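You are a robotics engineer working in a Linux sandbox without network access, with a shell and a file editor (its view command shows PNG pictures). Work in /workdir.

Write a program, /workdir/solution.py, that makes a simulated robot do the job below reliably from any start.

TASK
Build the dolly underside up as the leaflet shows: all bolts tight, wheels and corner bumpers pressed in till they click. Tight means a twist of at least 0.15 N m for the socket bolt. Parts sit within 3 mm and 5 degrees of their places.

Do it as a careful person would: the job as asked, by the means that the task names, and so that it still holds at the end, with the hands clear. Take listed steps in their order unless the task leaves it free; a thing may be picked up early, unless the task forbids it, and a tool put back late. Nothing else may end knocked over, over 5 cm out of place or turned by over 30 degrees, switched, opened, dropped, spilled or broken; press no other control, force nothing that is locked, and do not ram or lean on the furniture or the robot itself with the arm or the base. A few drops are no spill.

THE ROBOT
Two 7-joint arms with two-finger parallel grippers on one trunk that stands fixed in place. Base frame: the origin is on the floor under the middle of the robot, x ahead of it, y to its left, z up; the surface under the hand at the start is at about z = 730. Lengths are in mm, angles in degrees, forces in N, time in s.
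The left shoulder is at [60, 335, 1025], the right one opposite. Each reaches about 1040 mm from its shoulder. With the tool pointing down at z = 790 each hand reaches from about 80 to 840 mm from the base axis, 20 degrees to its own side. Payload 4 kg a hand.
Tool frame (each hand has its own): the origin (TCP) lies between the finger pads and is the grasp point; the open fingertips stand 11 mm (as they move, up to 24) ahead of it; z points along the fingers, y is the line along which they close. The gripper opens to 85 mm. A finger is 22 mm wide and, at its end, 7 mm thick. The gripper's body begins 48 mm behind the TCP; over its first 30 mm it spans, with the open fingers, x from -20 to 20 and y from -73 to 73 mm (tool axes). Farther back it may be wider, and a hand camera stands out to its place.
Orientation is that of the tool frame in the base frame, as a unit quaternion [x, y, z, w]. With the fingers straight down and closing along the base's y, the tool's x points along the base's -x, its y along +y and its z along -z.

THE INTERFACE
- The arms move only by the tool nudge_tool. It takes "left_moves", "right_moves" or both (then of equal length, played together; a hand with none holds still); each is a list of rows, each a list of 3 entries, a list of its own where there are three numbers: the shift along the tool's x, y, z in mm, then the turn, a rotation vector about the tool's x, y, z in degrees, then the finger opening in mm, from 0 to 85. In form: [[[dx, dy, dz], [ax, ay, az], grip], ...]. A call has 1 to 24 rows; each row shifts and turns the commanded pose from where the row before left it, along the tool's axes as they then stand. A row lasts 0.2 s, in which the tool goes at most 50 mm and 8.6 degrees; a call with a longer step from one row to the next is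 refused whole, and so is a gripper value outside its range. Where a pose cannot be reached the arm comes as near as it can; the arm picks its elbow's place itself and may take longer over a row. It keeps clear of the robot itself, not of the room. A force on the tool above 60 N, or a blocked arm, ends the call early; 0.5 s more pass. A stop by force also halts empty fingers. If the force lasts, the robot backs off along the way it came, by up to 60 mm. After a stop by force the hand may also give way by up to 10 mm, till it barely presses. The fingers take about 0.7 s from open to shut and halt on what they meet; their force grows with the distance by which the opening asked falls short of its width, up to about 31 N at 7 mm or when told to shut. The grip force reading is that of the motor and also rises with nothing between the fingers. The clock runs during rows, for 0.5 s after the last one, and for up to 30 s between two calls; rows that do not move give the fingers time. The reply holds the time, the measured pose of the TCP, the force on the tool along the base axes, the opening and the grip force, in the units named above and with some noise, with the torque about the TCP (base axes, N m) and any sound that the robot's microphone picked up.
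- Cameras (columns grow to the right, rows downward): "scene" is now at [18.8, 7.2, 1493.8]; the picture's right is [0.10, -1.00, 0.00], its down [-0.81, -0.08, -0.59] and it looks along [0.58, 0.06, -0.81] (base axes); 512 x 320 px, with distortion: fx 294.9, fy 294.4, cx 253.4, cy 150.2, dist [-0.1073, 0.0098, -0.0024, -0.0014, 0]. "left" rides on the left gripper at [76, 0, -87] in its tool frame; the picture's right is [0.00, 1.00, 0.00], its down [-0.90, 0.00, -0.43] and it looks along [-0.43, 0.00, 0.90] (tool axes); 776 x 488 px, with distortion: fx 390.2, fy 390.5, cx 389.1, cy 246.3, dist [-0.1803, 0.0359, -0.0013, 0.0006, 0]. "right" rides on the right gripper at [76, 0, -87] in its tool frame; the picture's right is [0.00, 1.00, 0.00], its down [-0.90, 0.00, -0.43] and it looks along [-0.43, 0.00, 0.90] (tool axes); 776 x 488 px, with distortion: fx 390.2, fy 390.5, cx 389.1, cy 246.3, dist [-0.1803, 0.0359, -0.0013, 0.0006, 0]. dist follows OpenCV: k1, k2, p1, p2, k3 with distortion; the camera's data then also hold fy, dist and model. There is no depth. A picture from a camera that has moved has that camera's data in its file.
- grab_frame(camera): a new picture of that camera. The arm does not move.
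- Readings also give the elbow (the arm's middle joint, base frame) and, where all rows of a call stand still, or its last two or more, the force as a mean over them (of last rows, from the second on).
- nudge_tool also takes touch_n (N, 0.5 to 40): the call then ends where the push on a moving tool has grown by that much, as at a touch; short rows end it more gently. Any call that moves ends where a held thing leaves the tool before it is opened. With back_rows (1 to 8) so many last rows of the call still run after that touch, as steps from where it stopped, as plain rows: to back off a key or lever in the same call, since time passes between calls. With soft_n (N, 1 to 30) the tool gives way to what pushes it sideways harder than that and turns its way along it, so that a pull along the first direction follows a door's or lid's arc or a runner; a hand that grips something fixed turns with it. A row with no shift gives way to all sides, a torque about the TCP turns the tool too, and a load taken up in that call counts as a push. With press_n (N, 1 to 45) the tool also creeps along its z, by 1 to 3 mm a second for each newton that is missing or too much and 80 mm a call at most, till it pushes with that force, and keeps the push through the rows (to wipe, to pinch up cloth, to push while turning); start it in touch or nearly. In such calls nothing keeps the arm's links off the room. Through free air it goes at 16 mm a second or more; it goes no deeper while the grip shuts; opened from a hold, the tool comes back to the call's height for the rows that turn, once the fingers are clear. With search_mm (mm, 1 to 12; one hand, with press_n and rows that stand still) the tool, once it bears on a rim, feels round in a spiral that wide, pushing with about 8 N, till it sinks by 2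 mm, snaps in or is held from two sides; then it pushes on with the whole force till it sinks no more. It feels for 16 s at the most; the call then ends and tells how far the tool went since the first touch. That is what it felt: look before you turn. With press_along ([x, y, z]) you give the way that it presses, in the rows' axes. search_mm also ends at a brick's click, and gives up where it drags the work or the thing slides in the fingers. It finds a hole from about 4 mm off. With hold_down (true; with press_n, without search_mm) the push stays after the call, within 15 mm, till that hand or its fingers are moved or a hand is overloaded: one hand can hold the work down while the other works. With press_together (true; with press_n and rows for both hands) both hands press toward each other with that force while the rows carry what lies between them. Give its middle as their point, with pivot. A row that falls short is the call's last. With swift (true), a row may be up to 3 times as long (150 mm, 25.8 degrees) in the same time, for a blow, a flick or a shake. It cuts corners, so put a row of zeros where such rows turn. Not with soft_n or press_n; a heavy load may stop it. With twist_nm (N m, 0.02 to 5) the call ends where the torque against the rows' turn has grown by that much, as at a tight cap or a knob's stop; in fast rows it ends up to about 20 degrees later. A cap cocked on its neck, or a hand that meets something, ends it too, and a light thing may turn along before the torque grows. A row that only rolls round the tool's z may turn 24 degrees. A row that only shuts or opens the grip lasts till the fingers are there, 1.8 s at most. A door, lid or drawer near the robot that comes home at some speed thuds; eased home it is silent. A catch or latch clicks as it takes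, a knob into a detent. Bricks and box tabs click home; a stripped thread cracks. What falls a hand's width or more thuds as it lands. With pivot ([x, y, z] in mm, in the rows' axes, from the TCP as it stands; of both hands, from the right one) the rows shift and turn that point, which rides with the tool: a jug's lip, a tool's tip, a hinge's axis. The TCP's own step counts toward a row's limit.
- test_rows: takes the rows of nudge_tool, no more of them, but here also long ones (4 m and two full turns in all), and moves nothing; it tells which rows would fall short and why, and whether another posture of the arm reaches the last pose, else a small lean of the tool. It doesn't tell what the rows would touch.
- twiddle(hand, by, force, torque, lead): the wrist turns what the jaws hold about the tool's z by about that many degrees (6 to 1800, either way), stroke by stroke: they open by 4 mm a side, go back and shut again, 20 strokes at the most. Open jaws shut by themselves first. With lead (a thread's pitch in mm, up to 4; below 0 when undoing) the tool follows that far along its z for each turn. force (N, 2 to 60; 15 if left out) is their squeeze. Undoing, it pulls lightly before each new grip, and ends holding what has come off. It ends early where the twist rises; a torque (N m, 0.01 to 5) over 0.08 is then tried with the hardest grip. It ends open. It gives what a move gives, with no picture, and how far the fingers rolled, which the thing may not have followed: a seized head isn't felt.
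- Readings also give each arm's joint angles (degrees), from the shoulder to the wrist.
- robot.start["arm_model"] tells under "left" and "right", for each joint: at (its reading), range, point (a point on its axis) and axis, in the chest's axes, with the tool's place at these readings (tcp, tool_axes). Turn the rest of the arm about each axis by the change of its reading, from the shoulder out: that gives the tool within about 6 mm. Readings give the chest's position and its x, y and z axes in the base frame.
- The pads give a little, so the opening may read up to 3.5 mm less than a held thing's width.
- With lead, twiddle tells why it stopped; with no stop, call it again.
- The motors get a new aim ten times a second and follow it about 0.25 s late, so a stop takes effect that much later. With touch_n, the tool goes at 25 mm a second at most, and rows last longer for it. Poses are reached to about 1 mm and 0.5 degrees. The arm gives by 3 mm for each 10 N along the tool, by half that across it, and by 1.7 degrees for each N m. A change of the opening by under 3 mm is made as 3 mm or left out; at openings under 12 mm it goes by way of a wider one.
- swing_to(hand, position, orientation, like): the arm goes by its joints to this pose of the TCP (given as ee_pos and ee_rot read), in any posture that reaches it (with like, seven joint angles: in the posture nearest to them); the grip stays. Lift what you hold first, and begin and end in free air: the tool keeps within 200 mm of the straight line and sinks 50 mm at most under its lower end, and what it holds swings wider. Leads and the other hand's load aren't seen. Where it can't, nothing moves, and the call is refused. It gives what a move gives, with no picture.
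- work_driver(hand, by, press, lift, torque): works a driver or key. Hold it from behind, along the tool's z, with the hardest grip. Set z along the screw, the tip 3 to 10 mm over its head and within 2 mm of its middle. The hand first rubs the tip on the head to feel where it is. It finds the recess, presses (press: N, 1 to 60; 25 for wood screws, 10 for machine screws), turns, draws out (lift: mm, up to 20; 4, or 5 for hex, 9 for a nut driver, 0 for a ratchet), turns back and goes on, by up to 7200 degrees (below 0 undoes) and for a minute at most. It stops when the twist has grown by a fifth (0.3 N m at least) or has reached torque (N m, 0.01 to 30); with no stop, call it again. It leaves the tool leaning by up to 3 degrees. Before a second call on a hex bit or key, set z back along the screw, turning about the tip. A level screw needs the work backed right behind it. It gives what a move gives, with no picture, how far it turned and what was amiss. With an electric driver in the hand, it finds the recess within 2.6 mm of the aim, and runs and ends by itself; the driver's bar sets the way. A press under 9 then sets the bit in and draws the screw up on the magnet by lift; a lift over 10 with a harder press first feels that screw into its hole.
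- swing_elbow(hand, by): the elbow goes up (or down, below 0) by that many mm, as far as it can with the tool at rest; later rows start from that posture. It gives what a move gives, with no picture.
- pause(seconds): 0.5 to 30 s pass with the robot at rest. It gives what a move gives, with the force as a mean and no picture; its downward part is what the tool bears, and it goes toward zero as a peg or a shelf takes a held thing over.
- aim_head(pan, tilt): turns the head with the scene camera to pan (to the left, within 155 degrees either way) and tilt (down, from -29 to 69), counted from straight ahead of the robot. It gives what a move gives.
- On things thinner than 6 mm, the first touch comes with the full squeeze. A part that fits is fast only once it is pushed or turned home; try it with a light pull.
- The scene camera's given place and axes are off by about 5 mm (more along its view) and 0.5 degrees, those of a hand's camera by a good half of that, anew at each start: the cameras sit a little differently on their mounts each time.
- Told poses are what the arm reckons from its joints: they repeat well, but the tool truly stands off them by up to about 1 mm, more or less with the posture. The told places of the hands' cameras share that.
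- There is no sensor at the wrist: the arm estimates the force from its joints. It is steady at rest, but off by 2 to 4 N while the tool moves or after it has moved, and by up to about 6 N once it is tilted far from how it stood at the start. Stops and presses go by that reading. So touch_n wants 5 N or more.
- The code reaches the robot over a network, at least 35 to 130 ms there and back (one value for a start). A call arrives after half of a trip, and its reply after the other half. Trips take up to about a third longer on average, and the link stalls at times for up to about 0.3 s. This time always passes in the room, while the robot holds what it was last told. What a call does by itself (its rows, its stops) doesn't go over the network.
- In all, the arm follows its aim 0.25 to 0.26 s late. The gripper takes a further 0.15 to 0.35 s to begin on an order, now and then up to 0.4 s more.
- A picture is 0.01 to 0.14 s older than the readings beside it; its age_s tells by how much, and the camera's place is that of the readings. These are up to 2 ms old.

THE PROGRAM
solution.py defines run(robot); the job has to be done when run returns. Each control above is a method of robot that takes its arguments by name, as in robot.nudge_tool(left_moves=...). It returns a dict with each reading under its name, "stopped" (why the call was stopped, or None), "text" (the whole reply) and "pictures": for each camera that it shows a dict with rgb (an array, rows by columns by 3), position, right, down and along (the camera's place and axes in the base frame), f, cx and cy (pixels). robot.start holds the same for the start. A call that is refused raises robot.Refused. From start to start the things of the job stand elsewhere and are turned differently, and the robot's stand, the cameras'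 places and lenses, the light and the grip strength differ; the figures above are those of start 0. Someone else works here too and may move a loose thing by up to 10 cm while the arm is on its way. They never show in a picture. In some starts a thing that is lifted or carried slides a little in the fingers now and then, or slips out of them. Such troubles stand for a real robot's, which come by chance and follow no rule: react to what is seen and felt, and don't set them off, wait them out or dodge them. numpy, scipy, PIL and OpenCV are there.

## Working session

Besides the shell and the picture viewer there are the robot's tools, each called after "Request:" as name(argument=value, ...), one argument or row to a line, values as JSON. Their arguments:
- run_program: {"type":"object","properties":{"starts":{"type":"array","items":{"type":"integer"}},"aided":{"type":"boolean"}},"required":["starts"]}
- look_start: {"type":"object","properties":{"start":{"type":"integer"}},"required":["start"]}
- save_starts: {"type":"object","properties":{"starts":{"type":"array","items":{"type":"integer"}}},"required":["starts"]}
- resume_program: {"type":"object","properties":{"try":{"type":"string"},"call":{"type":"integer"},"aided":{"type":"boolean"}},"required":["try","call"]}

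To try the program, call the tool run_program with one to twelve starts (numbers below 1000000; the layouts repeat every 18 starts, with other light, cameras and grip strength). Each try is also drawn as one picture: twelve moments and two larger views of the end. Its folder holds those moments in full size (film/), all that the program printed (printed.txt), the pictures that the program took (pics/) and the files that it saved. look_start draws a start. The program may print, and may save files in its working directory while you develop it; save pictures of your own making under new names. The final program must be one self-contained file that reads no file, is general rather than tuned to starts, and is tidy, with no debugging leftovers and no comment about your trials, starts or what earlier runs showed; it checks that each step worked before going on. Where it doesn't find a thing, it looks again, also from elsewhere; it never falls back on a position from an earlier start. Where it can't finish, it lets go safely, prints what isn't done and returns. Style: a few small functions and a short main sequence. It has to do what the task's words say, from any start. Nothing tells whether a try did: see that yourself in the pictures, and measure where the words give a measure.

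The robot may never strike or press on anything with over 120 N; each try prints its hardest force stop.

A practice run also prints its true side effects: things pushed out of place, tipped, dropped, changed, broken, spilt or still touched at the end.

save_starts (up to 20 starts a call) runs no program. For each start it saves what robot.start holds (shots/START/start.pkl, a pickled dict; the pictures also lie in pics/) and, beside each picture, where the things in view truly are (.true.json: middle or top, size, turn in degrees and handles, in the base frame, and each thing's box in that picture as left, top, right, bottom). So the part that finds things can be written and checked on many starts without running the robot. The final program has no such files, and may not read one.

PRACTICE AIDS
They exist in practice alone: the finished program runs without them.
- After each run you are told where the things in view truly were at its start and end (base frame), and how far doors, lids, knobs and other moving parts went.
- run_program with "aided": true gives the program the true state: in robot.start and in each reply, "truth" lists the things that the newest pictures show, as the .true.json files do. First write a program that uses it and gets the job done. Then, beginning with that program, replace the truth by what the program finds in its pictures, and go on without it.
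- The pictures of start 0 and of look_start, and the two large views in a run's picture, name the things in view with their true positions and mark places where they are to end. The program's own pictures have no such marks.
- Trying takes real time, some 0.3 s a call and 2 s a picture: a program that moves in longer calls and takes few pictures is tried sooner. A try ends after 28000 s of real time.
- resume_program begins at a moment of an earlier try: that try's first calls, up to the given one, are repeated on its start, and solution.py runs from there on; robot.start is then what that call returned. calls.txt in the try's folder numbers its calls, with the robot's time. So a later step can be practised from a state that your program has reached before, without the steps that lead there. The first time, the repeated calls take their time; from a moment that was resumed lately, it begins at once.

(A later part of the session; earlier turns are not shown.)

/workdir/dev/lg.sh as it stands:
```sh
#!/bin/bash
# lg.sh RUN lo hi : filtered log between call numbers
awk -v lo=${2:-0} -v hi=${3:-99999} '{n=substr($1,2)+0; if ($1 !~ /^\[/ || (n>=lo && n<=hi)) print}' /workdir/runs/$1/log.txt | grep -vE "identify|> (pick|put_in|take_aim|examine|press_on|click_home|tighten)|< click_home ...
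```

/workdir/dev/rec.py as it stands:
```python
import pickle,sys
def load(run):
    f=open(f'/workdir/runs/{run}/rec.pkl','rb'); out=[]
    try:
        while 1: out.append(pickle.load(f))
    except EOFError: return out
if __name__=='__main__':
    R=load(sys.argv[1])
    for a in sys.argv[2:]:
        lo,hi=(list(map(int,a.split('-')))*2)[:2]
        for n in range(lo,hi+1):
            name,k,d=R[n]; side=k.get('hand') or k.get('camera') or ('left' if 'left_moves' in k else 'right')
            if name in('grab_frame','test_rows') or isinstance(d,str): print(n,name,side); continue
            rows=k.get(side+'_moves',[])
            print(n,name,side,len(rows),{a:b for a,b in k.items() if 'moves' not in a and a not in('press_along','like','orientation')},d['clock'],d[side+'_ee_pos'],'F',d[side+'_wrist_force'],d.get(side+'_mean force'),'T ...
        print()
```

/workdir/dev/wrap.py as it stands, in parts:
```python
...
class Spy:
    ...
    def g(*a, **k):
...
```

View /workdir/runs/026_start57/film.png

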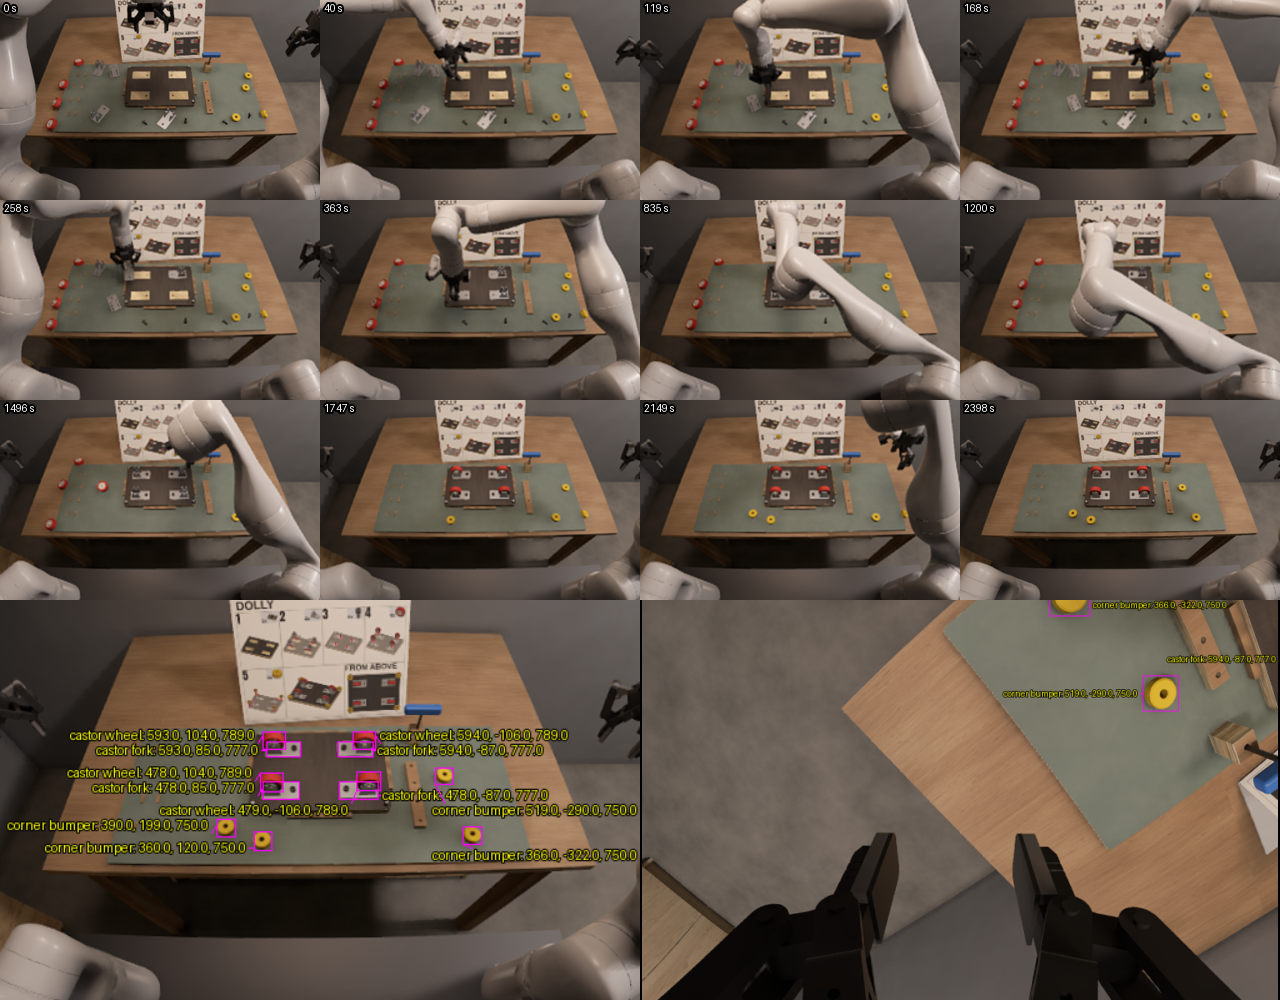

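```bash
cd /workdir; cat dev/lib.py | head -80; python - <<'E'
import pickle, numpy as np
np.set_printoptions(precision=1, suppress=True, linewidth=200)
f=open('runs/026_start57/rec.pkl','rb'); start=pickle.load(f); calls=[]
try:
    while 1: calls.append(pickle.load(f))
except EOFError: pass
print(start['arm_model']['right']['range'])
for i in list(range(706,740)):
    n,k,r=calls[i-1]
    if isinstance(r,str): print(i,n,{a:np.round(b,2).tolist() if a!='hand' else b for a,b in k.items()},r)
    elif n=='test_rows': print(i,n,r['text'][:700])
    else: print(i,n,r.get('right_ee_pos'),r.get('right_ee_rot'),r.get('right_joint angles'), r.get('left_ee_pos'))
E
```

```text
import pickle,glob,json,time,sys,types
for f in sorted(glob.glob('/workdir/src/*.py')): exec(compile(open(f).read(),f,'exec'))
np.set_printoptions(precision=2,suppress=True,linewidth=170)
MO={'left':shift(-.24,1.02,-3.2)@turn([-.16,.09,-.36]),'right':shift(2.5,2.16,2.5)@turn([-.2,.27,-.24])}
def oldview(f):
    d=pickle.load(open(f,'rb')); p,R,w=d['pose']; T=shift(p); T[:3,:3]=R
    side,pic=list(d['pictures'].items())[0]
    told=frame(pic['position'],pic['along'],pic['down'])
    return View(pic,types.SimpleNamespace(lens_error=MO[side],lens=inverse(T)@told,opening=w))
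def draw(v,items,size=600,pad=10,gamma=.7,dots=True):
    uvs=[v.outline(s,T,spacing=1.5)[1] for s,T in items]; a=np.vstack(uvs+[v.pixels(carry(items[0][1],items[0][0].middle))[None]])
    lo=np.clip(a.min(0)-pad,0,np.array(v.rgb.shape[1::-1])-20).astype(int); hi=np.clip(a.max(0)+pad,lo+10,v.rgb.shape[1::-1]).astype(int)
    scale=size/max(hi-lo)
    im=cv2.resize(v.rgb[lo[1]:hi[1],lo[0]:hi[0],::-1],None,fx=scale,fy=scale,interpolation=cv2.INTER_CUBIC)
    im=(255*(im/255.)**gamma).astype(np.uint8)
    if dots:
      for uv,c in zip(uvs,[(0,255,0),(255,0,255),(255,255,0),(0,0,255)]*9):
        for u in ((uv-lo+.5)*scale-.5): cv2.circle(im,tuple(np.round(u).astype(int)),1 if size>450 else 0,c,-1)
    return np.pad(im[:size,:size],((0,max(0,size-im.shape[0])),(0,max(0,size-im.shape[1])),(0,0)))
def sheet(ims,cols,out='/workdir/view/a.png'):
    ims=list(ims)+[np.zeros_like(ims[0])]*(-len(ims)%cols)
    cv2.imwrite(out,np.vstack([np.hstack(ims[i:i+cols]) for i in range(0,len(ims),cols)]))
def load_survey(run):
    d=pickle.load(open(f'/workdir/runs/{run}/survey.pkl','rb')); rob=types.SimpleNamespace(start=d['start'])
    arms={s:Arm(rob,s) for s in ('left','right')}; V={}
    for tag,side,p,op,pose,j in d['views']:
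        arms[side].opening=op; V[side,tag]=View(p,arms[side])
    return d,arms,V
NAMES={'castor fork':'fork','socket bolt':'bolt','castor wheel':'wheel','corner bumper':'bumper'}
def truth(s):
    out=[]
    for f in sorted(glob.glob(f'/workdir/shots/{s%18}/pics/*.true.json')):
        for t in json.load(open(f))['things']:
            if t['name'] in NAMES and not any(o[0]==NAMES[t['name']] and length(o[1]-t['centre'])<3 for o in out): out.append((NAMES[t['name']],np.array(t['centre']),t['yaw'],t['tilt']))
    return out
def survey(s,run='012'):
    import os
    d,arms,V=load_survey(f'{run}_start{s}'); f=f'/workdir/view/cal{run}_{s}.pkl'
    if not os.path.exists(f):
        D=find_deck(View(d['scene'])); ms=[]
        for side,a in arms.items(): D,m=calibrate(a,D,[v for (sd,t),v in V.items() if sd==side and t>=2]); ms.append((m,D[:3,3]))
        pickle.dump((D,{k:a.lens_error for k,a in arms.items()}),open(f,'wb')); print(s,ms)
    D,E=pickle.load(open(f,'rb'))
    for (side,t),v in V.items(): v.pose=v.told@E[side]; v.key=side,t
    B=Bench(types.SimpleNamespace(start=d['start'])); B.deck=Thing(DECK,D)
    for a in B.arms: a.lens_error=E[a.side]
    for v in V.values():
        sp=carry(D,BARE_MAT); sp=sp[v.sees(sp)]; v.mat=np.median(v.logs(v.pixels(sp[None]))[0],0)
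    return B,list(V.values())
S12=[0,1,2,3,4,5,6,7,8,9,10,15]
import os
sys.path.insert(0,'/workdir/dev')
from rec import load as load_rec
KN={k.name:k for k in KINDS}
class Run:
    """Offline access to a recorded try."""
    def __init__(s,run):
        s.dir=f'/workdir/runs/{run}'; s.R=load_rec(run); s.states=sorted(int(f.split('state')[-1][:-4]) for f in glob.glob(s.dir+'/state*.pkl'))
    def picture(s,n):
        side,p=list(s.R[n][2]['pictures'].items())[0]
        files=sorted((f for f in glob.glob(s.dir+'/pics/*.png') if '/000_' not in f),key=lambda f:int(os.path.basename(f).split('_')[0]))
        grabs=[i for i in range(1,len(s.R)) if s.R[i][0]=='grab_frame']
        return side,dict(p,rgb=cv2.imread(files[grabs.index(n)-len(grabs)])[:,:,::-1].copy())
    def reading(s,n):
        return next(s.R[i][2] for i in range(n,0,-1) if 'left_ee_pos' in s.R[i][2])
    def bench(s,n,robot=None):
        st=pickle.load(open(f'{s.dir}/state{max([m for m in s.states if m<=n] or s.states[:1])}.pkl','rb'))
        B=Bench(robot or types.SimpleNamespace(start=s.R[0])); B.deck=Thing(DECK,st['deck'])
        B.loose=[Thing(KN[k].shape,p) for k,p in st['loose']]; B.fitted={(KN[k],c):Thing(KN[k].shape,p) for (k,c),p in st['fitted'].items()}; B.done={(KN[k],c) for k,c in st['done']}
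        for a,x in zip(B.arms,st['arms']): a.lens,a.lens_error,a.mat,a.grip=x; a.note(s.reading(n))
        return B
    def view(s,n,B=None):
        B=B or s.bench(n); side,p=s.picture(n); a=B.arms[side=='right']; a.note(s.reading(n))
        a.robot=types.SimpleNamespace(grab_frame=lambda camera:{'pictures':{camera:p}}); v=B.look(a); v.key=n,side; return v
    def shots(s,lo=0,hi=10**9): return [n for n in range(max(lo,1),min(hi+1,len(s.R))) if s.R[n][0]=='grab_frame' and s.R[n][1]['camera']!='scene']
    def views(s,lo,hi):
        B=s.bench(lo); return [s.view(n,B) for n in s.shots(lo,hi)]
def whole(v,items=(),scale=.66,rot=True):
    im=cv2.resize(v.rgb[:,:,::-1],None,fx=scale,fy=scale,interpolation=cv2.INTER_AREA if scale<1 else cv2.INTER_CUBIC)
    for (sh,T),c in zip(items,[(0,255,0)]*99):
[[-175.0, 175.0], [-126.0, 126.0], [-175.0, 175.0], [2.0, 145.0], [-175.0, 175.0], [-117.0, 117.0], [-175.0, 175.0]]
706 nudge_tool [398.6, -499.1, 1031.2] [0.345, 0.938, -0.001, 0.0] [22.0, 16.3, 63.1, 98.6, 165.0, -74.4, 3.8] [475.5, 106.8, 842.6]
707 test_rows every row is in reach
708 nudge_tool [398.7, -499.0, 1031.2] [0.345, 0.938, 0.0, 0.0] [22.0, 16.3, 63.1, 98.6, 165.0, -74.4, 3.8] [400.2, 500.5, 1029.4]
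709 test_rows every row is in reach
710 nudge_tool [614.7, -396.4, 840.3] [0.251, 0.968, -0.007, 0.022] [18.2, 49.6, 45.6, 82.9, 142.3, -60.8, 5.2] [400.3, 500.4, 1029.3]
711 grab_frame None None None None
712 test_rows every row is in reach
713 nudge_tool [594.7, -436.8, 815.8] [0.256, 0.966, -0.003, 0.02] [13.5, 50.1, 44.0, 87.2, 140.5, -56.5, 11.6] [400.4, 500.2, 1029.3]
714 grab_frame None None None None
715 test_rows every row is in reach
716 nudge_tool [588.2, -431.0, 810.7] [0.304, 0.952, -0.013, 0.028] [16.3, 50.2, 45.9, 89.9, 139.4, -54.2, 6.3] [400.2, 500.5, 1029.3]
717 nudge_tool [588.9, -432.4, 779.8] [0.304, 0.952, -0.014, 0.023] [15.2, 53.2, 44.2, 90.1, 137.5, -51.7, 7.6] [400.3, 500.4, 1029.3]
718 nudge_tool [587.5, -432.4, 769.8] [0.304, 0.952, -0.014, 0.026] [14.9, 53.8, 43.4, 91.1, 136.4, -50.0, 8.5] [400.3, 500.4, 1029.3]
719 nudge_tool [587.7, -432.4, 770.3] [0.304, 0.952, -0.014, 0.027] [14.9, 53.7, 43.4, 91.1, 136.5, -50.0, 8.5] [400.3, 500.4, 1029.3]
720 nudge_tool [587.5, -432.1, 790.3] [0.304, 0.952, -0.014, 0.027] [15.6, 51.9, 44.7, 90.7, 137.9, -52.0, 7.5] [400.3, 500.4, 1029.3]
721 test_rows right hand would fall short: row 8, 9, 10, 11 (row 8: joint 7 at its end (1 is at the shoulder); short by 38.0 mm and 27.0 degrees; another posture of the arm reaches the last pose)
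722 nudge_tool [514.3, -432.7, 960.1] [0.303, 0.952, -0.014, 0.027] [24.7, 31.2, 56.4, 94.2, 153.0, -66.1, 2.2] [400.3, 500.4, 1029.3]
723 swing_to {'hand': 'right', 'position': [514.21, -142.78, 960.01], 'like': [-5.91, 36.11, -49.43, 84.43, 27.95, 72.42, -106.48], 'orientation': [0.87, -0.5, -0.0, 0.0]} it found no way there; nothing moved
724 swing_to {'hand': 'right', 'position': [514.21, -142.78, 960.01], 'like': [-5.91, 36.11, -49.43, 84.43, 27.95, 72.42, -106.48], 'orientation': [0.87, -0.5, -0.0, 0.0]} it found no way there; nothing moved
725 swing_to {'hand': 'right', 'position': [514.21, -142.78, 960.01], 'like': [-5.91, 36.11, -49.43, 84.43, 27.95, 72.42, -106.48], 'orientation': [0.87, -0.5, -0.0, 0.0]} it found no way there; nothing moved
726 swing_to {'hand': 'right', 'position': [514.21, -142.78, 960.01], 'like': [-5.91, 36.11, -49.43, 84.43, 27.95, 72.42, -106.48], 'orientation': [0.87, -0.5, -0.0, 0.0]} it found no way there; nothing moved
727 swing_to {'hand': 'right', 'position': [514.21, -142.78, 960.01], 'like': [1.59, 32.27, -34.99, 84.43, 19.04, 69.38, -99.09], 'orientation': [0.87, -0.5, -0.0, 0.0]} it found no way there; nothing moved
728 swing_to {'hand': 'right', 'position': [514.21, -142.78, 960.01], 'like': [-11.09, 40.81, -61.71, 84.43, 36.23, 76.47, -113.18], 'orientation': [0.87, -0.5, -0.0, 0.0]} it found no way there; nothing moved
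729 swing_to {'hand': 'right', 'position': [400.0, -500.0, 1030.0], 'like': [-79.07, 23.43, -74.67, 97.7, 23.19, 76.88, 140.15], 'orientation': [0.34, 0.94, -0.0, 0.0]} it found no way there; nothing moved
730 swing_to {'hand': 'right', 'position': [400.0, -500.0, 1030.0], 'like': [-79.07, 23.43, -74.67, 97.7, 23.19, 76.88, 140.15], 'orientation': [0.34, 0.94, -0.0, 0.0]} it found no way there; nothing moved
731 swing_to {'hand': 'right', 'position': [400.0, -500.0, 1030.0], 'like': [-79.07, 23.43, -74.67, 97.7, 23.19, 76.88, 140.15], 'orientation': [0.34, 0.94, -0.0, 0.0]} it found no way there; nothing moved
732 swing_to {'hand': 'right', 'position': [400.0, -500.0, 1030.0], 'like': [-79.07, 23.43, -74.67, 97.7, 23.19, 76.88, 140.15], 'orientation': [0.34, 0.94, -0.0, 0.0]} it found no way there; nothing moved
733 swing_to {'hand': 'right', 'position': [400.0, -500.0, 1030.0], 'like': [-72.14, 17.55, -60.44, 97.7, 15.83, 74.03, 148.43], 'orientation': [0.34, 0.94, -0.0, 0.0]} it found no way there; nothing moved
734 swing_to {'hand': 'right', 'position': [400.0, -500.0, 1030.0], 'like': [-81.62, 29.68, -84.68, 97.7, 29.97, 80.68, 132.41], 'orientation': [0.34, 0.94, -0.0, 0.0]} it found no way there; nothing moved
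735 nudge_tool [514.6, -432.1, 1004.5] [0.304, 0.952, -0.014, 0.027] [25.7, 28.6, 58.1, 89.2, 155.8, -72.7, -0.3] [400.3, 500.4, 1029.3]
736 test_rows every row is in reach
737 nudge_tool [358.8, 121.4, 801.8] [0.26, 0.965, 0.003, -0.002] [80.9, 52.3, 44.9, 86.2, 138.7, -58.6, -55.4] [400.3, 500.4, 1029.3]
738 nudge_tool [358.5, 121.1, 771.2] [0.257, 0.966, -0.002, 0.0] [80.3, 55.3, 43.4, 86.5, 137.1, -56.0, -54.2] [400.2, 500.4, 1029.4]
739 nudge_tool [358.5, 121.0, 771.2] [0.257, 0.966, -0.002, -0.001] [80.2, 55.3, 43.4, 86.6, 137.1, -56.0, -54.1] [400.3, 500.4, 1029.3]
```

```bash
cd /workdir; cat dev/rec.py; python - <<'E'
import sys; sys.path.insert(0,'dev')
from rec import load
import numpy as np, glob, os
R=load('026_start57')
prev=None
for i in range(1,len(R)):
    n,k,r=R[i]
    if isinstance(r,dict) and 'right_joint angles' in r:
        j=r['right_joint angles']
        if j[5]<0:
            for m in range(i-14,i+4):
                n,k,r=R[m]
                if isinstance(r,str): print(m,n,{a:np.round(b,2).tolist() if a!='hand' else b for a,b in k.items()},r)
                elif n=='test_rows': print(m,n,r['text'][:400])
                else: print(m,n,{a:np.round(b,2).tolist() for a,b in k.items() if a in('like','position')},r.get('right_ee_pos'),r.get('right_ee_rot'),r.get('right_joint angles'),r.get('stopped'))
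            break
# how often were flips seen in other runs
for d in sorted(glob.glob('runs/0[12][0-9]_start*/rec.pkl')):
    run=d.split('/')[1]
    if run<'018': continue
    try: R=load(run)
    except Exception as e: continue
    out=[]
    for side in ('left','right'):
        js=[(i,R[i][2][side+'_joint angles']) for i in range(1,len(R)) if isinstance(R[i][2],dict) and side+'_joint angles' in R[i][2]]
        f=[i for i,j in js if j[5]<0]; g=[i for i,j in js if j[1]<0]
        if f: out.append(f'{side} wrist {len(f)} from {f[0]} to {f[-1]} {R[f[0]][0]}')
        if g: out.append(f'{side} shoulder {len(g)} from {g[0]} to {g[-1]}')
    ref=sum(isinstance(R[i][2],str) for i in range(1,len(R)))
    if out or ref: print(run,out,'refused',ref)
E
```

```text
import pickle,sys
def load(run):
    f=open(f'/workdir/runs/{run}/rec.pkl','rb'); out=[]
    try:
        while 1: out.append(pickle.load(f))
    except EOFError: return out
if __name__=='__main__':
    R=load(sys.argv[1])
    for a in sys.argv[2:]:
        lo,hi=(list(map(int,a.split('-')))*2)[:2]
        for n in range(lo,hi+1):
            name,k,d=R[n]; side=k.get('hand') or k.get('camera') or ('left' if 'left_moves' in k else 'right')
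            if name in('grab_frame','test_rows') or isinstance(d,str): print(n,name,side); continue
            rows=k.get(side+'_moves',[])
            print(n,name,side,len(rows),{a:b for a,b in k.items() if 'moves' not in a and a not in('press_along','like','orientation')},d['clock'],d[side+'_ee_pos'],'F',d[side+'_wrist_force'],d.get(side+'_mean force'),'T',d[side+'_torque'],'w',d[side+'_grip_width'],d[side+'_grasp_force'],(d['stopped'] or '')[:70])
        print()
306 nudge_tool {} [400.6, -500.0, 1027.7] [0.343, 0.939, 0.003, 0.0] [-73.5, 57.2, -110.4, 95.8, 54.1, 103.4, 107.1] None
307 test_rows every row is in reach
308 nudge_tool {} [394.0, 45.1, 840.1] [0.911, 0.4, -0.093, 0.041] [25.6, 54.9, -46.1, 76.4, 34.7, 75.7, -26.6] None
309 grab_frame {} None None None None
310 test_rows every row is in reach
311 nudge_tool {} [358.0, 71.8, 817.1] [0.913, 0.396, -0.089, 0.042] [30.5, 56.0, -44.5, 78.5, 34.6, 71.8, -32.1] None
312 grab_frame {} None None None None
313 test_rows every row is in reach
314 nudge_tool {} [359.6, 73.3, 810.0] [0.913, 0.396, -0.089, 0.042] [30.7, 56.7, -44.1, 78.2, 34.9, 71.2, -32.1] None
315 nudge_tool {} [358.3, 73.4, 780.9] [0.912, 0.399, -0.088, 0.038] [30.5, 59.3, -44.1, 79.8, 37.2, 67.8, -33.1] None
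316 nudge_tool {} [358.5, 73.2, 770.2] [0.912, 0.399, -0.088, 0.038] [30.7, 60.2, -43.5, 80.0, 37.7, 66.7, -33.3] None
317 nudge_tool {} [358.5, 73.2, 770.3] [0.914, 0.395, -0.088, 0.037] [30.7, 60.1, -43.4, 80.1, 37.5, 66.6, -33.7] None
318 nudge_tool {} [358.5, 73.0, 790.2] [0.914, 0.395, -0.088, 0.037] [30.4, 58.3, -44.0, 79.6, 36.3, 68.6, -33.0] None
319 test_rows every row is in reach
320 nudge_tool {} [583.3, 45.2, 803.4] [0.729, 0.423, 0.464, -0.272] [17.0, 58.7, -2.3, 112.7, 44.9, -57.5, -5.5] None
321 grab_frame {} None None None None
322 nudge_tool {} [585.1, 44.3, 798.9] [0.731, 0.424, 0.462, -0.268] [17.0, 59.0, -2.2, 112.2, 45.0, -56.9, -5.5] None
323 nudge_tool {} [583.4, 43.8, 792.5] [0.732, 0.421, 0.464, -0.267] [17.4, 59.9, -2.1, 112.6, 43.5, -58.0, -4.2] None
018_start18 ['left wrist 51 from 374 to 822 nudge_tool'] refused 0
018_start22 ['right wrist 41 from 248 to 434 nudge_tool'] refused 0
018_start23 [] refused 1
018_start25 ['right wrist 29 from 320 to 367 nudge_tool', 'right shoulder 2 from 702 to 703'] refused 0
018_start26 ['left wrist 65 from 456 to 641 nudge_tool'] refused 0
018_start28 ['left wrist 17 from 438 to 542 nudge_tool', 'left shoulder 1 from 452 to 452'] refused 0
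018_start30 ['left wrist 8 from 512 to 521 nudge_tool', 'right wrist 6 from 250 to 256 nudge_tool'] refused 0
018_start31 ['left wrist 7 from 456 to 512 nudge_tool'] refused 0
018_start32 ['left wrist 8 from 632 to 641 nudge_tool', 'right shoulder 1 from 684 to 684'] refused 0
018_start33 ['left wrist 3 from 600 to 602 nudge_tool', 'right wrist 6 from 246 to 252 nudge_tool'] refused 1
018_start35 ['right wrist 33 from 401 to 767 nudge_tool', 'right shoulder 1 from 1 to 1'] refused 0
020_start23 [] refused 1
022_start37 ['left wrist 22 from 449 to 499 nudge_tool'] refused 0
022_start38 ['left wrist 17 from 146 to 609 nudge_tool', 'right wrist 2 from 574 to 575 nudge_tool'] refused 0
022_start40 ['right wrist 7 from 245 to 252 nudge_tool', 'right shoulder 1 from 528 to 528'] refused 0
022_start41 ['left wrist 7 from 617 to 625 nudge_tool', 'left shoulder 1 from 625 to 625', 'right shoulder 1 from 1 to 1'] refused 0
022_start43 ['left wrist 4 from 536 to 601 nudge_tool', 'right wrist 6 from 310 to 316 nudge_tool', 'right shoulder 2 from 713 to 714'] refused 0
022_start45 ['left wrist 8 from 526 to 537 nudge_tool'] refused 0
022_start49 ['left wrist 13 from 490 to 509 nudge_tool'] refused 0
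022_start50 ['left wrist 14 from 440 to 511 nudge_tool'] refused 0
022_start52 ['left wrist 10 from 589 to 602 nudge_tool', 'right wrist 7 from 244 to 253 nudge_tool', 'right shoulder 1 from 485 to 485'] refused 0
022_start53 ['left wrist 10 from 467 to 482 nudge_tool', 'right wrist 31 from 258 to 568 nudge_tool'] refused 1
023_start0 ['left wrist 1 from 1249 to 1249 nudge_tool', 'right wrist 7 from 520 to 527 nudge_tool'] refused 6
023_start20 ['left wrist 12 from 456 to 1245 nudge_tool'] refused 0
023_start23 ['left wrist 11 from 287 to 302 nudge_tool'] refused 1
023_start4 ['left wrist 8 from 1079 to 1090 nudge_tool', 'right wrist 4 from 413 to 416 nudge_tool'] refused 3
023_start7 ['left wrist 9 from 865 to 1077 nudge_tool', 'right wrist 7 from 570 to 577 nudge_tool'] refused 0
024_start10 ['left wrist 4 from 66 to 69 nudge_tool'] refused 0
024_start12 ['left wrist 5 from 106 to 111 nudge_tool'] refused 0
024_start9 [] refused 6
025_start13 ['left wrist 144 from 65 to 352 nudge_tool'] refused 6
025_start17 ['left wrist 3 from 66 to 68 nudge_tool'] refused 0
025_start2 ['left wrist 17 from 220 to 248 nudge_tool'] refused 0
025_start3 ['left wrist 2 from 78 to 79 nudge_tool'] refused 0
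025_start5 ['left wrist 8 from 248 to 260 nudge_tool'] refused 1
025_start7 ['right wrist 3 from 62 to 64 nudge_tool', 'right shoulder 1 from 66 to 66'] refused 0
026_start54 ['left wrist 8 from 474 to 483 nudge_tool'] refused 0
026_start55 ['left wrist 8 from 709 to 720 nudge_tool'] refused 0
026_start56 ['left wrist 10 from 152 to 168 nudge_tool'] refused 0
026_start57 ['left shoulder 1 from 600 to 600', 'right wrist 458 from 320 to 1330 nudge_tool'] refused 96
026_start58 ['right wrist 7 from 255 to 262 nudge_tool', 'right shoulder 1 from 616 to 616'] refused 0
026_start59 ['left shoulder 1 from 463 to 463', 'right wrist 48 from 264 to 339 nudge_tool'] refused 0
026_start60 ['left wrist 18 from 588 to 634 nudge_tool'] refused 0
026_start61 ['left wrist 25 from 465 to 545 nudge_tool', 'right wrist 7 from 243 to 250 nudge_tool'] refused 0
026_start62 ['left wrist 18 from 533 to 631 nudge_tool'] refused 0
026_start64 ['left wrist 26 from 453 to 508 nudge_tool', 'left shoulder 1 from 467 to 467'] refused 0
026_start65 ['right wrist 6 from 245 to 251 nudge_tool'] refused 0
```

```bash
cd /workdir; python - <<'E'
import sys; sys.path.insert(0,'dev')
from rec import load
import numpy as np, glob, os
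def show(run,side,lo,hi):
    R=load(run); print(run)
    for m in range(lo,hi):
        n,k,r=R[m]
        if isinstance(r,str): print(m,n,{a:np.round(b,2).tolist() if a!='hand' else b for a,b in k.items()},r)
        elif n=='test_rows':
            if 'every' not in r['text']: print(m,n,r['text'][:200])
        elif n!='grab_frame' and (side+'_moves' in k or k.get('hand')==side): print(m,n,len(k.get(side+'_moves',[])),{a:np.round(b,2).tolist() for a,b in k.items() if a in('like',)},r.get(side+'_ee_pos'),r.get(side+'_ee_rot'),r.get(side+'_joint angles'),r.get('stopped'))
show('026_start57','right',322,345)
show('026_start59','right',262,345)
E
W=200 dev/lg.sh 026_start61 690 760 | head -60
```

```text
026_start57
322 nudge_tool 2 {} [585.1, 44.3, 798.9] [0.731, 0.424, 0.462, -0.268] [17.0, 59.0, -2.2, 112.2, 45.0, -56.9, -5.5] None
323 nudge_tool 3 {} [583.4, 43.8, 792.5] [0.732, 0.421, 0.464, -0.267] [17.4, 59.9, -2.1, 112.6, 43.5, -58.0, -4.2] None
324 nudge_tool 20 {} [582.9, 43.7, 787.9] [0.732, 0.421, 0.464, -0.267] [17.3, 60.5, -2.1, 112.4, 43.4, -58.2, -3.9] None
325 nudge_tool 20 {} [583.1, 43.2, 783.7] [0.726, 0.421, 0.471, -0.27] [16.6, 62.0, -2.7, 112.3, 43.3, -60.0, -2.1] stopped in row 20 (right hand): it sank and bears again, or is held from two sides; the commanded pose is now the measured one
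326 nudge_tool 1 {} [583.1, 43.2, 783.7] [0.726, 0.421, 0.471, -0.27] [16.6, 62.0, -2.7, 112.3, 43.3, -60.0, -2.1] None
327 nudge_tool 2 {} [583.0, 43.1, 823.7] [0.726, 0.421, 0.472, -0.269] [15.9, 56.2, -3.6, 114.0, 44.7, -56.6, -4.9] None
329 nudge_tool 12 {} [552.7, 71.1, 832.5] [0.866, 0.499, 0.002, -0.002] [54.5, 58.4, 38.2, 59.2, 146.1, -71.9, -140.6] None
332 nudge_tool 3 {} [587.9, 50.9, 812.5] [0.866, 0.501, 0.0, 0.002] [50.2, 62.2, 38.3, 54.4, 145.2, -73.0, -138.3] None
335 nudge_tool 3 {} [592.7, 60.7, 809.5] [0.866, 0.501, 0.0, 0.002] [49.8, 63.8, 38.4, 51.1, 144.9, -74.3, -139.6] None
336 nudge_tool 4 {} [591.9, 60.2, 797.4] [0.868, 0.497, 0.001, -0.002] [49.8, 64.3, 38.2, 52.3, 144.1, -72.7, -139.4] None
337 nudge_tool 3 {} [591.8, 59.9, 789.8] [0.866, 0.501, 0.001, -0.002] [49.9, 64.8, 38.0, 52.8, 143.9, -71.8, -138.6] None
338 twiddle 0 {} [592.3, 59.1, 786.5] [0.941, 0.339, -0.004, -0.003] [56.4, 72.4, 64.3, 52.5, 119.5, -82.2, -150.5] None
339 nudge_tool 2 {} [592.2, 59.0, 811.9] [0.941, 0.339, -0.004, -0.003] [56.2, 70.5, 65.0, 51.4, 120.5, -84.5, -151.2] None
341 nudge_tool 6 {} [552.6, 71.3, 831.2] [0.866, 0.5, 0.001, 0.001] [62.3, 66.1, 63.8, 59.3, 124.1, -81.9, -131.1] None
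344 nudge_tool 3 {} [588.3, 50.8, 812.5] [0.866, 0.5, 0.001, 0.001] [57.0, 68.8, 62.8, 55.0, 123.2, -81.8, -129.7] None
026_start59
262 nudge_tool 2 {} [583.2, 42.3, 822.5] [0.725, 0.422, 0.474, -0.267] [-4.2, 63.2, -33.1, 113.5, -143.3, 40.6, -158.6] None
264 nudge_tool 12 {} [554.0, 70.1, 832.8] [0.866, 0.5, 0.003, -0.001] [28.9, 57.6, -24.9, 57.4, -157.6, -68.8, -171.2] None
267 nudge_tool 3 {} [588.6, 49.4, 811.6] [0.866, 0.501, -0.005, -0.001] [26.5, 61.9, -24.8, 51.8, -157.2, -70.8, -166.8] None
270 nudge_tool 3 {} [592.4, 58.9, 810.4] [0.866, 0.5, 0.001, -0.002] [27.3, 62.7, -24.7, 50.2, -157.0, -70.8, -167.0] None
271 nudge_tool 5 {} [593.1, 58.7, 798.1] [0.866, 0.5, -0.001, 0.002] [27.5, 63.8, -24.4, 50.1, -156.6, -70.1, -167.3] None
272 nudge_tool 4 {} [593.1, 59.6, 790.0] [0.866, 0.5, 0.001, -0.001] [27.3, 64.2, -24.5, 50.8, -156.6, -68.7, -167.3] None
273 twiddle 0 {} [593.4, 59.4, 787.5] [0.822, 0.569, -0.005, -0.001] [25.1, 66.4, -32.3, 49.4, -149.0, -71.4, -161.1] None
274 nudge_tool 2 {} [593.9, 59.6, 812.4] [0.822, 0.569, -0.005, -0.001] [25.2, 64.8, -32.8, 48.0, -149.5, -74.2, -160.5] None
276 nudge_tool 24 {} [573.5, 64.8, 832.4] [-0.592, 0.806, 0.002, -0.002] [18.4, 69.6, -62.0, 51.8, -123.8, -82.7, 9.9] None
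277 nudge_tool 22 {} [554.0, 69.8, 831.8] [0.866, 0.499, 0.0, 0.001] [16.1, 75.5, -79.8, 56.2, -107.6, -89.9, 168.9] None
280 nudge_tool 3 {} [588.3, 49.5, 812.6] [0.866, 0.5, -0.003, -0.001] [14.7, 77.7, -78.9, 51.6, -106.9, -89.3, 174.9] None
283 nudge_tool 3 {} [592.7, 58.9, 810.2] [0.866, 0.499, 0.002, 0.001] [16.0, 79.9, -83.4, 49.4, -101.8, -91.5, 174.9] None
284 nudge_tool 5 {} [593.3, 59.1, 797.6] [0.866, 0.499, -0.001, -0.002] [16.0, 80.9, -83.0, 49.2, -101.7, -90.7, 175.2] None
285 nudge_tool 3 {} [593.6, 59.0, 790.4] [0.864, 0.503, -0.001, -0.002] [15.9, 81.5, -82.8, 49.6, -101.4, -90.0, 175.5] None
286 twiddle 0 {} [593.5, 58.2, 787.6] [0.573, 0.819, 0.001, -0.004] [22.2, 67.9, -40.7, 50.3, -141.2, -72.6, -123.7] None
287 nudge_tool 2 {} [593.6, 58.4, 812.7] [0.573, 0.819, 0.001, -0.004] [22.3, 66.2, -41.3, 49.1, -141.9, -75.2, -123.2] None
289 nudge_tool 24 {} [571.3, 65.0, 832.6] [0.811, -0.585, -0.001, -0.002] [17.4, 70.9, -66.8, 52.9, -119.3, -84.1, 43.6] None
290 nudge_tool 18 {} [554.4, 69.6, 832.0] [0.866, 0.499, 0.0, 0.001] [16.2, 75.0, -78.7, 56.2, -108.6, -89.3, 169.1] None
293 nudge_tool 3 {} [587.8, 49.9, 812.4] [0.866, 0.5, -0.001, 0.002] [14.7, 77.7, -79.1, 52.1, -106.3, -89.3, 174.5] None
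296 nudge_tool 3 {} [593.5, 58.1, 807.0] [0.866, 0.501, 0.001, -0.002] [15.8, 80.9, -85.3, 49.5, -100.0, -92.1, 175.0] None
297 nudge_tool 5 {} [593.4, 59.4, 794.8] [0.866, 0.501, -0.001, 0.002] [16.2, 81.8, -84.6, 49.2, -99.7, -91.5, 174.9] None
298 nudge_tool 4 {} [592.4, 58.2, 787.0] [0.866, 0.5, 0.001, -0.002] [15.4, 82.4, -84.5, 50.7, -99.5, -90.4, 174.2] None
299 twiddle 0 {} [593.1, 58.8, 787.4] [-0.438, 0.899, 0.002, 0.002] [17.0, 75.4, -66.0, 50.6, -116.8, -81.4, -10.6] the twist at the wrist rose to the torque asked for
300 nudge_tool 2 {} [593.3, 59.1, 812.0] [-0.438, 0.899, 0.002, 0.002] [17.3, 73.6, -66.5, 49.3, -117.8, -83.7, -9.8] None
302 nudge_tool 8 {} [593.1, 59.1, 817.0] [-0.705, 0.709, 0.001, -0.001] [17.2, 74.5, -70.0, 48.6, -114.8, -86.0, 27.5] None
303 nudge_tool 6 {} [593.8, 58.2, 797.7] [0.708, -0.706, -0.001, 0.001] [16.9, 75.9, -69.4, 49.5, -114.2, -84.3, 27.6] None
304 nudge_tool 20 {} [594.0, 58.5, 791.8] [0.708, -0.706, 0.0, 0.0] [16.9, 76.3, -69.2, 49.6, -114.0, -83.7, 27.5] None
305 nudge_tool 2 {} [592.6, 58.8, 813.5] [0.708, -0.706, -0.001, 0.001] [17.1, 74.7, -69.7, 48.9, -114.9, -85.5, 27.8] None
307 nudge_tool 13 {} [519.1, -386.6, 842.3] [-0.101, 0.989, 0.01, 0.108] [-51.9, 51.4, -69.3, 111.3, -114.7, -50.8, -36.4] None
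310 nudge_tool 4 {} [535.2, -430.0, 817.5] [-0.101, 0.989, 0.011, 0.104] [-54.5, 56.1, -67.1, 107.2, -112.8, -51.1, -30.3] None
313 nudge_tool 3 {} [535.1, -430.1, 810.0] [-0.104, 0.989, 0.012, 0.1] [-54.0, 56.9, -66.4, 107.0, -112.5, -51.1, -29.8] None
314 nudge_tool 9 {} [535.2, -430.5, 780.9] [-0.1, 0.99, 0.012, 0.096] [-52.3, 59.1, -62.8, 107.5, -109.2, -48.4, -32.5] None
315 nudge_tool 4 {} [534.7, -430.0, 769.4] [-0.104, 0.99, 0.007, 0.099] [-51.6, 59.6, -61.2, 108.5, -106.6, -46.7, -34.3] None
316 nudge_tool 1 {} [535.2, -430.5, 769.7] [-0.104, 0.99, 0.007, 0.099] [-51.6, 59.6, -61.2, 108.4, -106.7, -46.8, -34.2] None
317 nudge_tool 6 {} [535.7, -430.1, 789.4] [-0.104, 0.99, 0.007, 0.099] [-52.6, 58.4, -63.9, 107.8, -109.2, -49.2, -32.4] None
319 nudge_tool 22 {} [466.9, -44.4, 804.3] [0.731, -0.423, 0.465, 0.267] [50.6, 72.0, -25.8, 71.3, -113.0, -103.1, 23.3] None
321 nudge_tool 2 {} [469.9, -43.5, 799.6] [0.733, -0.422, 0.461, 0.268] [50.4, 72.6, -25.8, 70.5, -112.9, -102.8, 24.0] None
322 nudge_tool 3 {} [468.1, -43.3, 792.7] [0.734, -0.424, 0.459, 0.264] [50.4, 73.0, -25.9, 70.7, -112.9, -102.2, 23.1] None
323 nudge_tool 20 {} [468.1, -43.4, 783.9] [0.732, -0.425, 0.462, 0.266] [50.7, 74.2, -25.5, 70.1, -112.7, -101.9, 22.6] None
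324 nudge_tool 1 {} [468.1, -43.4, 783.8] [0.732, -0.425, 0.462, 0.266] [50.7, 74.2, -25.4, 70.1, -112.8, -101.9, 22.6] None
325 nudge_tool 2 {} [468.1, -43.8, 820.1] [0.732, -0.425, 0.461, 0.266] [50.3, 70.1, -26.0, 71.7, -113.6, -103.5, 24.3] None
327 nudge_tool 12 {} [506.0, -29.9, 832.0] [0.867, -0.498, -0.003, 0.001] [6.1, 56.2, -55.0, 82.6, -132.3, -66.5, 51.8] None
330 nudge_tool 3 {} [471.9, -50.6, 812.2] [0.865, -0.502, 0.002, 0.0] [4.1, 54.1, -54.2, 92.9, -130.3, -59.9, 46.0] None
333 nudge_tool 3 {} [477.8, -57.9, 810.4] [0.865, -0.502, -0.004, -0.001] [2.5, 54.6, -54.5, 92.7, -130.5, -59.7, 47.7] None
334 nudge_tool 5 {} [476.8, -58.7, 797.3] [0.867, -0.498, 0.002, 0.0] [3.3, 55.4, -53.3, 93.6, -128.9, -58.3, 46.6] None
335 nudge_tool 3 {} [475.8, -57.8, 790.4] [0.867, -0.498, 0.002, 0.0] [3.7, 55.9, -52.8, 93.9, -128.3, -57.5, 46.0] None
336 twiddle 0 {} [477.2, -58.4, 788.2] [0.822, 0.57, 0.003, -0.002] [25.7, 43.9, -11.4, 94.9, -168.4, -42.0, -153.1] None
337 nudge_tool 2 {} [477.4, -58.0, 813.3] [0.822, 0.57, 0.003, -0.001] [25.3, 41.4, -12.2, 94.0, -168.9, -45.4, -152.7] None
338 test_rows right hand would fall short: row 4, 5, 6, 7, 8, 9, 10, 11 (row 4: joint 5, 7 at its end (1 is at the shoulder); short by 5.0 mm and 15.0 degrees; another posture of the arm reaches the last pose)
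339 nudge_tool 5 {} [477.1, -57.8, 960.7] [0.822, 0.57, 0.003, -0.001] [23.5, 30.4, -15.1, 83.0, -171.9, -67.3, -150.2] None
340 swing_to 0 {'like': [11.5, 41.2, -43.8, 72.62, 27.93, 76.77, -114.23]} [506.8, -29.8, 960.0] [0.866, -0.501, 0.001, 0.0] [12.8, 41.0, -40.8, 72.7, 26.3, 75.6, -113.0] None
341 nudge_tool 5 {} [506.7, -30.7, 831.9] [0.866, -0.501, 0.0, 0.001] [14.0, 49.0, -36.2, 83.1, 31.6, 58.4, -117.7] None
344 nudge_tool 3 {} [471.9, -50.5, 812.5] [0.868, -0.497, -0.002, -0.002] [12.1, 46.9, -36.5, 93.2, 33.4, 51.2, -120.9] None
[723 1750] < seated bumper True 2 0.48 [2.3 -0.5 8.9 -0. 5. 0.6] 0.46 0.44 0.46 0.48
[723 1750] stock bu[438.2 -295.4 750.5]/2
[723 1750] > install bumper (-1,-1)
[726 1758] right {'touch_n': 10} [436.9, -42.2, 810.6] F [-0.3, 0.4, 0.1] w 0.0 stop: the force on the tool changed by as much as was asked; 
[727 1759] right {'press_n': 38} [438.1, -41.5, 800.2] F [-0.2, 1.8, 2.2] w 5.9 heard: snap | stops so far: 1, the hardest at 60 N | stop: the force on the tool passed its limit at 60 N (the readings 
[728 1760] right {} [435.4, -43.4, 824.6] F [-0.6, -1.1, -0.4] w 0.0 stops so far: 1, the hardest at 60 N
[728 1760] < press_on 0.14
[728 1760] > install bumper (-1,1)
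[728 1760] < choose Plan(right 4.8 at [438.2 -295.4 750.5] tilt 2>0 w34 hold [0. 0. 20.] to [436.9 242.8 767.9])
[730 1765] right {} [466.2, -332.8, 841.7] F [-0.1, -2.4, -0.1] w 46.7 stops so far: 1, the hardest at 60 N
[733 1767] right {} [431.9, -300.5, 815.5] F [-1.3, 0.1, -0.2] w 46.7 stops so far: 1, the hardest at 60 N
[734 1767] < examine [438.6 -295. 750.8]/3
[736 1770] right {} [439.2, -293.9, 811.2] F [-0.1, -0.2, 1.3] w 46.7 stops so far: 1, the hardest at 60 N
[737 1772] right {'touch_n': 10} [439.3, -294.6, 780.9] F [-0.7, -0.7, 3.0] w 46.7 stops so far: 1, the hardest at 60 N
[738 1774] right {'touch_n': 10} [439.5, -294.3, 770.1] F [-2.5, -0.2, 1.0] w 46.7 stops so far: 1, the hardest at 60 N
[739 1775] right {} [439.5, -294.3, 770.3] F [-2.2, -0.3, 1.0] w 34.3 stops so far: 1, the hardest at 60 N
[740 1777] right {'touch_n': 20} [440.4, -294.5, 790.7] F [-1.4, -0.8, 2.0] w 34.3 stops so far: 1, the hardest at 60 N
[740 1777] < pick w 34.3 miss [0. 0. -0.7]
[742 1782] right {} [435.4, 243.1, 811.6] F [-1.0, -1.2, 0.1] w 35.9 stops so far: 1, the hardest at 60 N
[743 1782] held bumper 0.74 0.76 [0.4 -0.4 -0.4 -0.1 -0.8 -0.1]
[743 1782] locate deck 0.64 [1.3 -0.5 0.3 -0.1 -0.3 -0. ]
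[744 1784] right {} [439.0, 242.4, 809.4] F [-1.4, -0.9, 1.7] w 35.9 stops so far: 1, the hardest at 60 N
[745 1785] right {'touch_n': 10} [438.8, 242.3, 803.8] F [0.1, -1.1, 0.5] w 35.9 stops so far: 1, the hardest at 60 N
[746 1789] right {'press_n': 16} [438.4, 242.9, 787.8] F [-5.5, -5.1, 15.5] w 35.9 stops so far: 1, the hardest at 60 N
[747 1791] right {} [438.4, 242.5, 788.0] F [-0.9, -0.6, 1.0] w 50.0 stops so far: 1, the hardest at 60 N
[748 1792] right {} [439.1, 242.4, 817.2] F [0.6, -2.9, -0.3] w 50.0 stops so far: 1, the hardest at 60 N
[750 1794] right {} [447.8, 237.2, 821.8] F [0.4, -0.3, 0.0] w 47.2 stops so far: 1, the hardest at 60 N
[753 1795] right {} [424.9, 198.0, 847.2] F [-1.2, -0.1, 0.4] w 47.2 stops so far: 1, the hardest at 60 N
[754 1795] < seated bumper True 2 0.78 [1.3 -0.3 1.8 -0.1 -0.8 0.9] 0.77 0.78 0.78
[756 1797] right {} [436.6, 241.4, 825.9] F [0.4, 0.9, -0.3] w 0.0 stops so far: 1, the hardest at 60 N
[757 1799] right {'touch_n': 10} [437.0, 242.8, 805.4] F [-1.4, 0.0, -0.7] w 0.0 stops so far: 1, the hardest at 60 N
[758 1804] right {'press_n': 38} [436.9, 243.6, 799.9] F [-9.3, -14.3, 37.8] w 0.0 heard: snap | stops so far: 1, the hardest at 60 N
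[759 1805] right {} [436.5, 242.4, 800.1] F [-1.8, 0.2, 5.6] w 0.0 stops so far: 1, the hardest at 60 N
[759 1805] < press_on -0.43
[760 1806] right {} [436.6, 242.5, 800.6] F [-0.5, 0.8, 2.3] w 5.9 stops so far: 1, the hardest at 60 N
```

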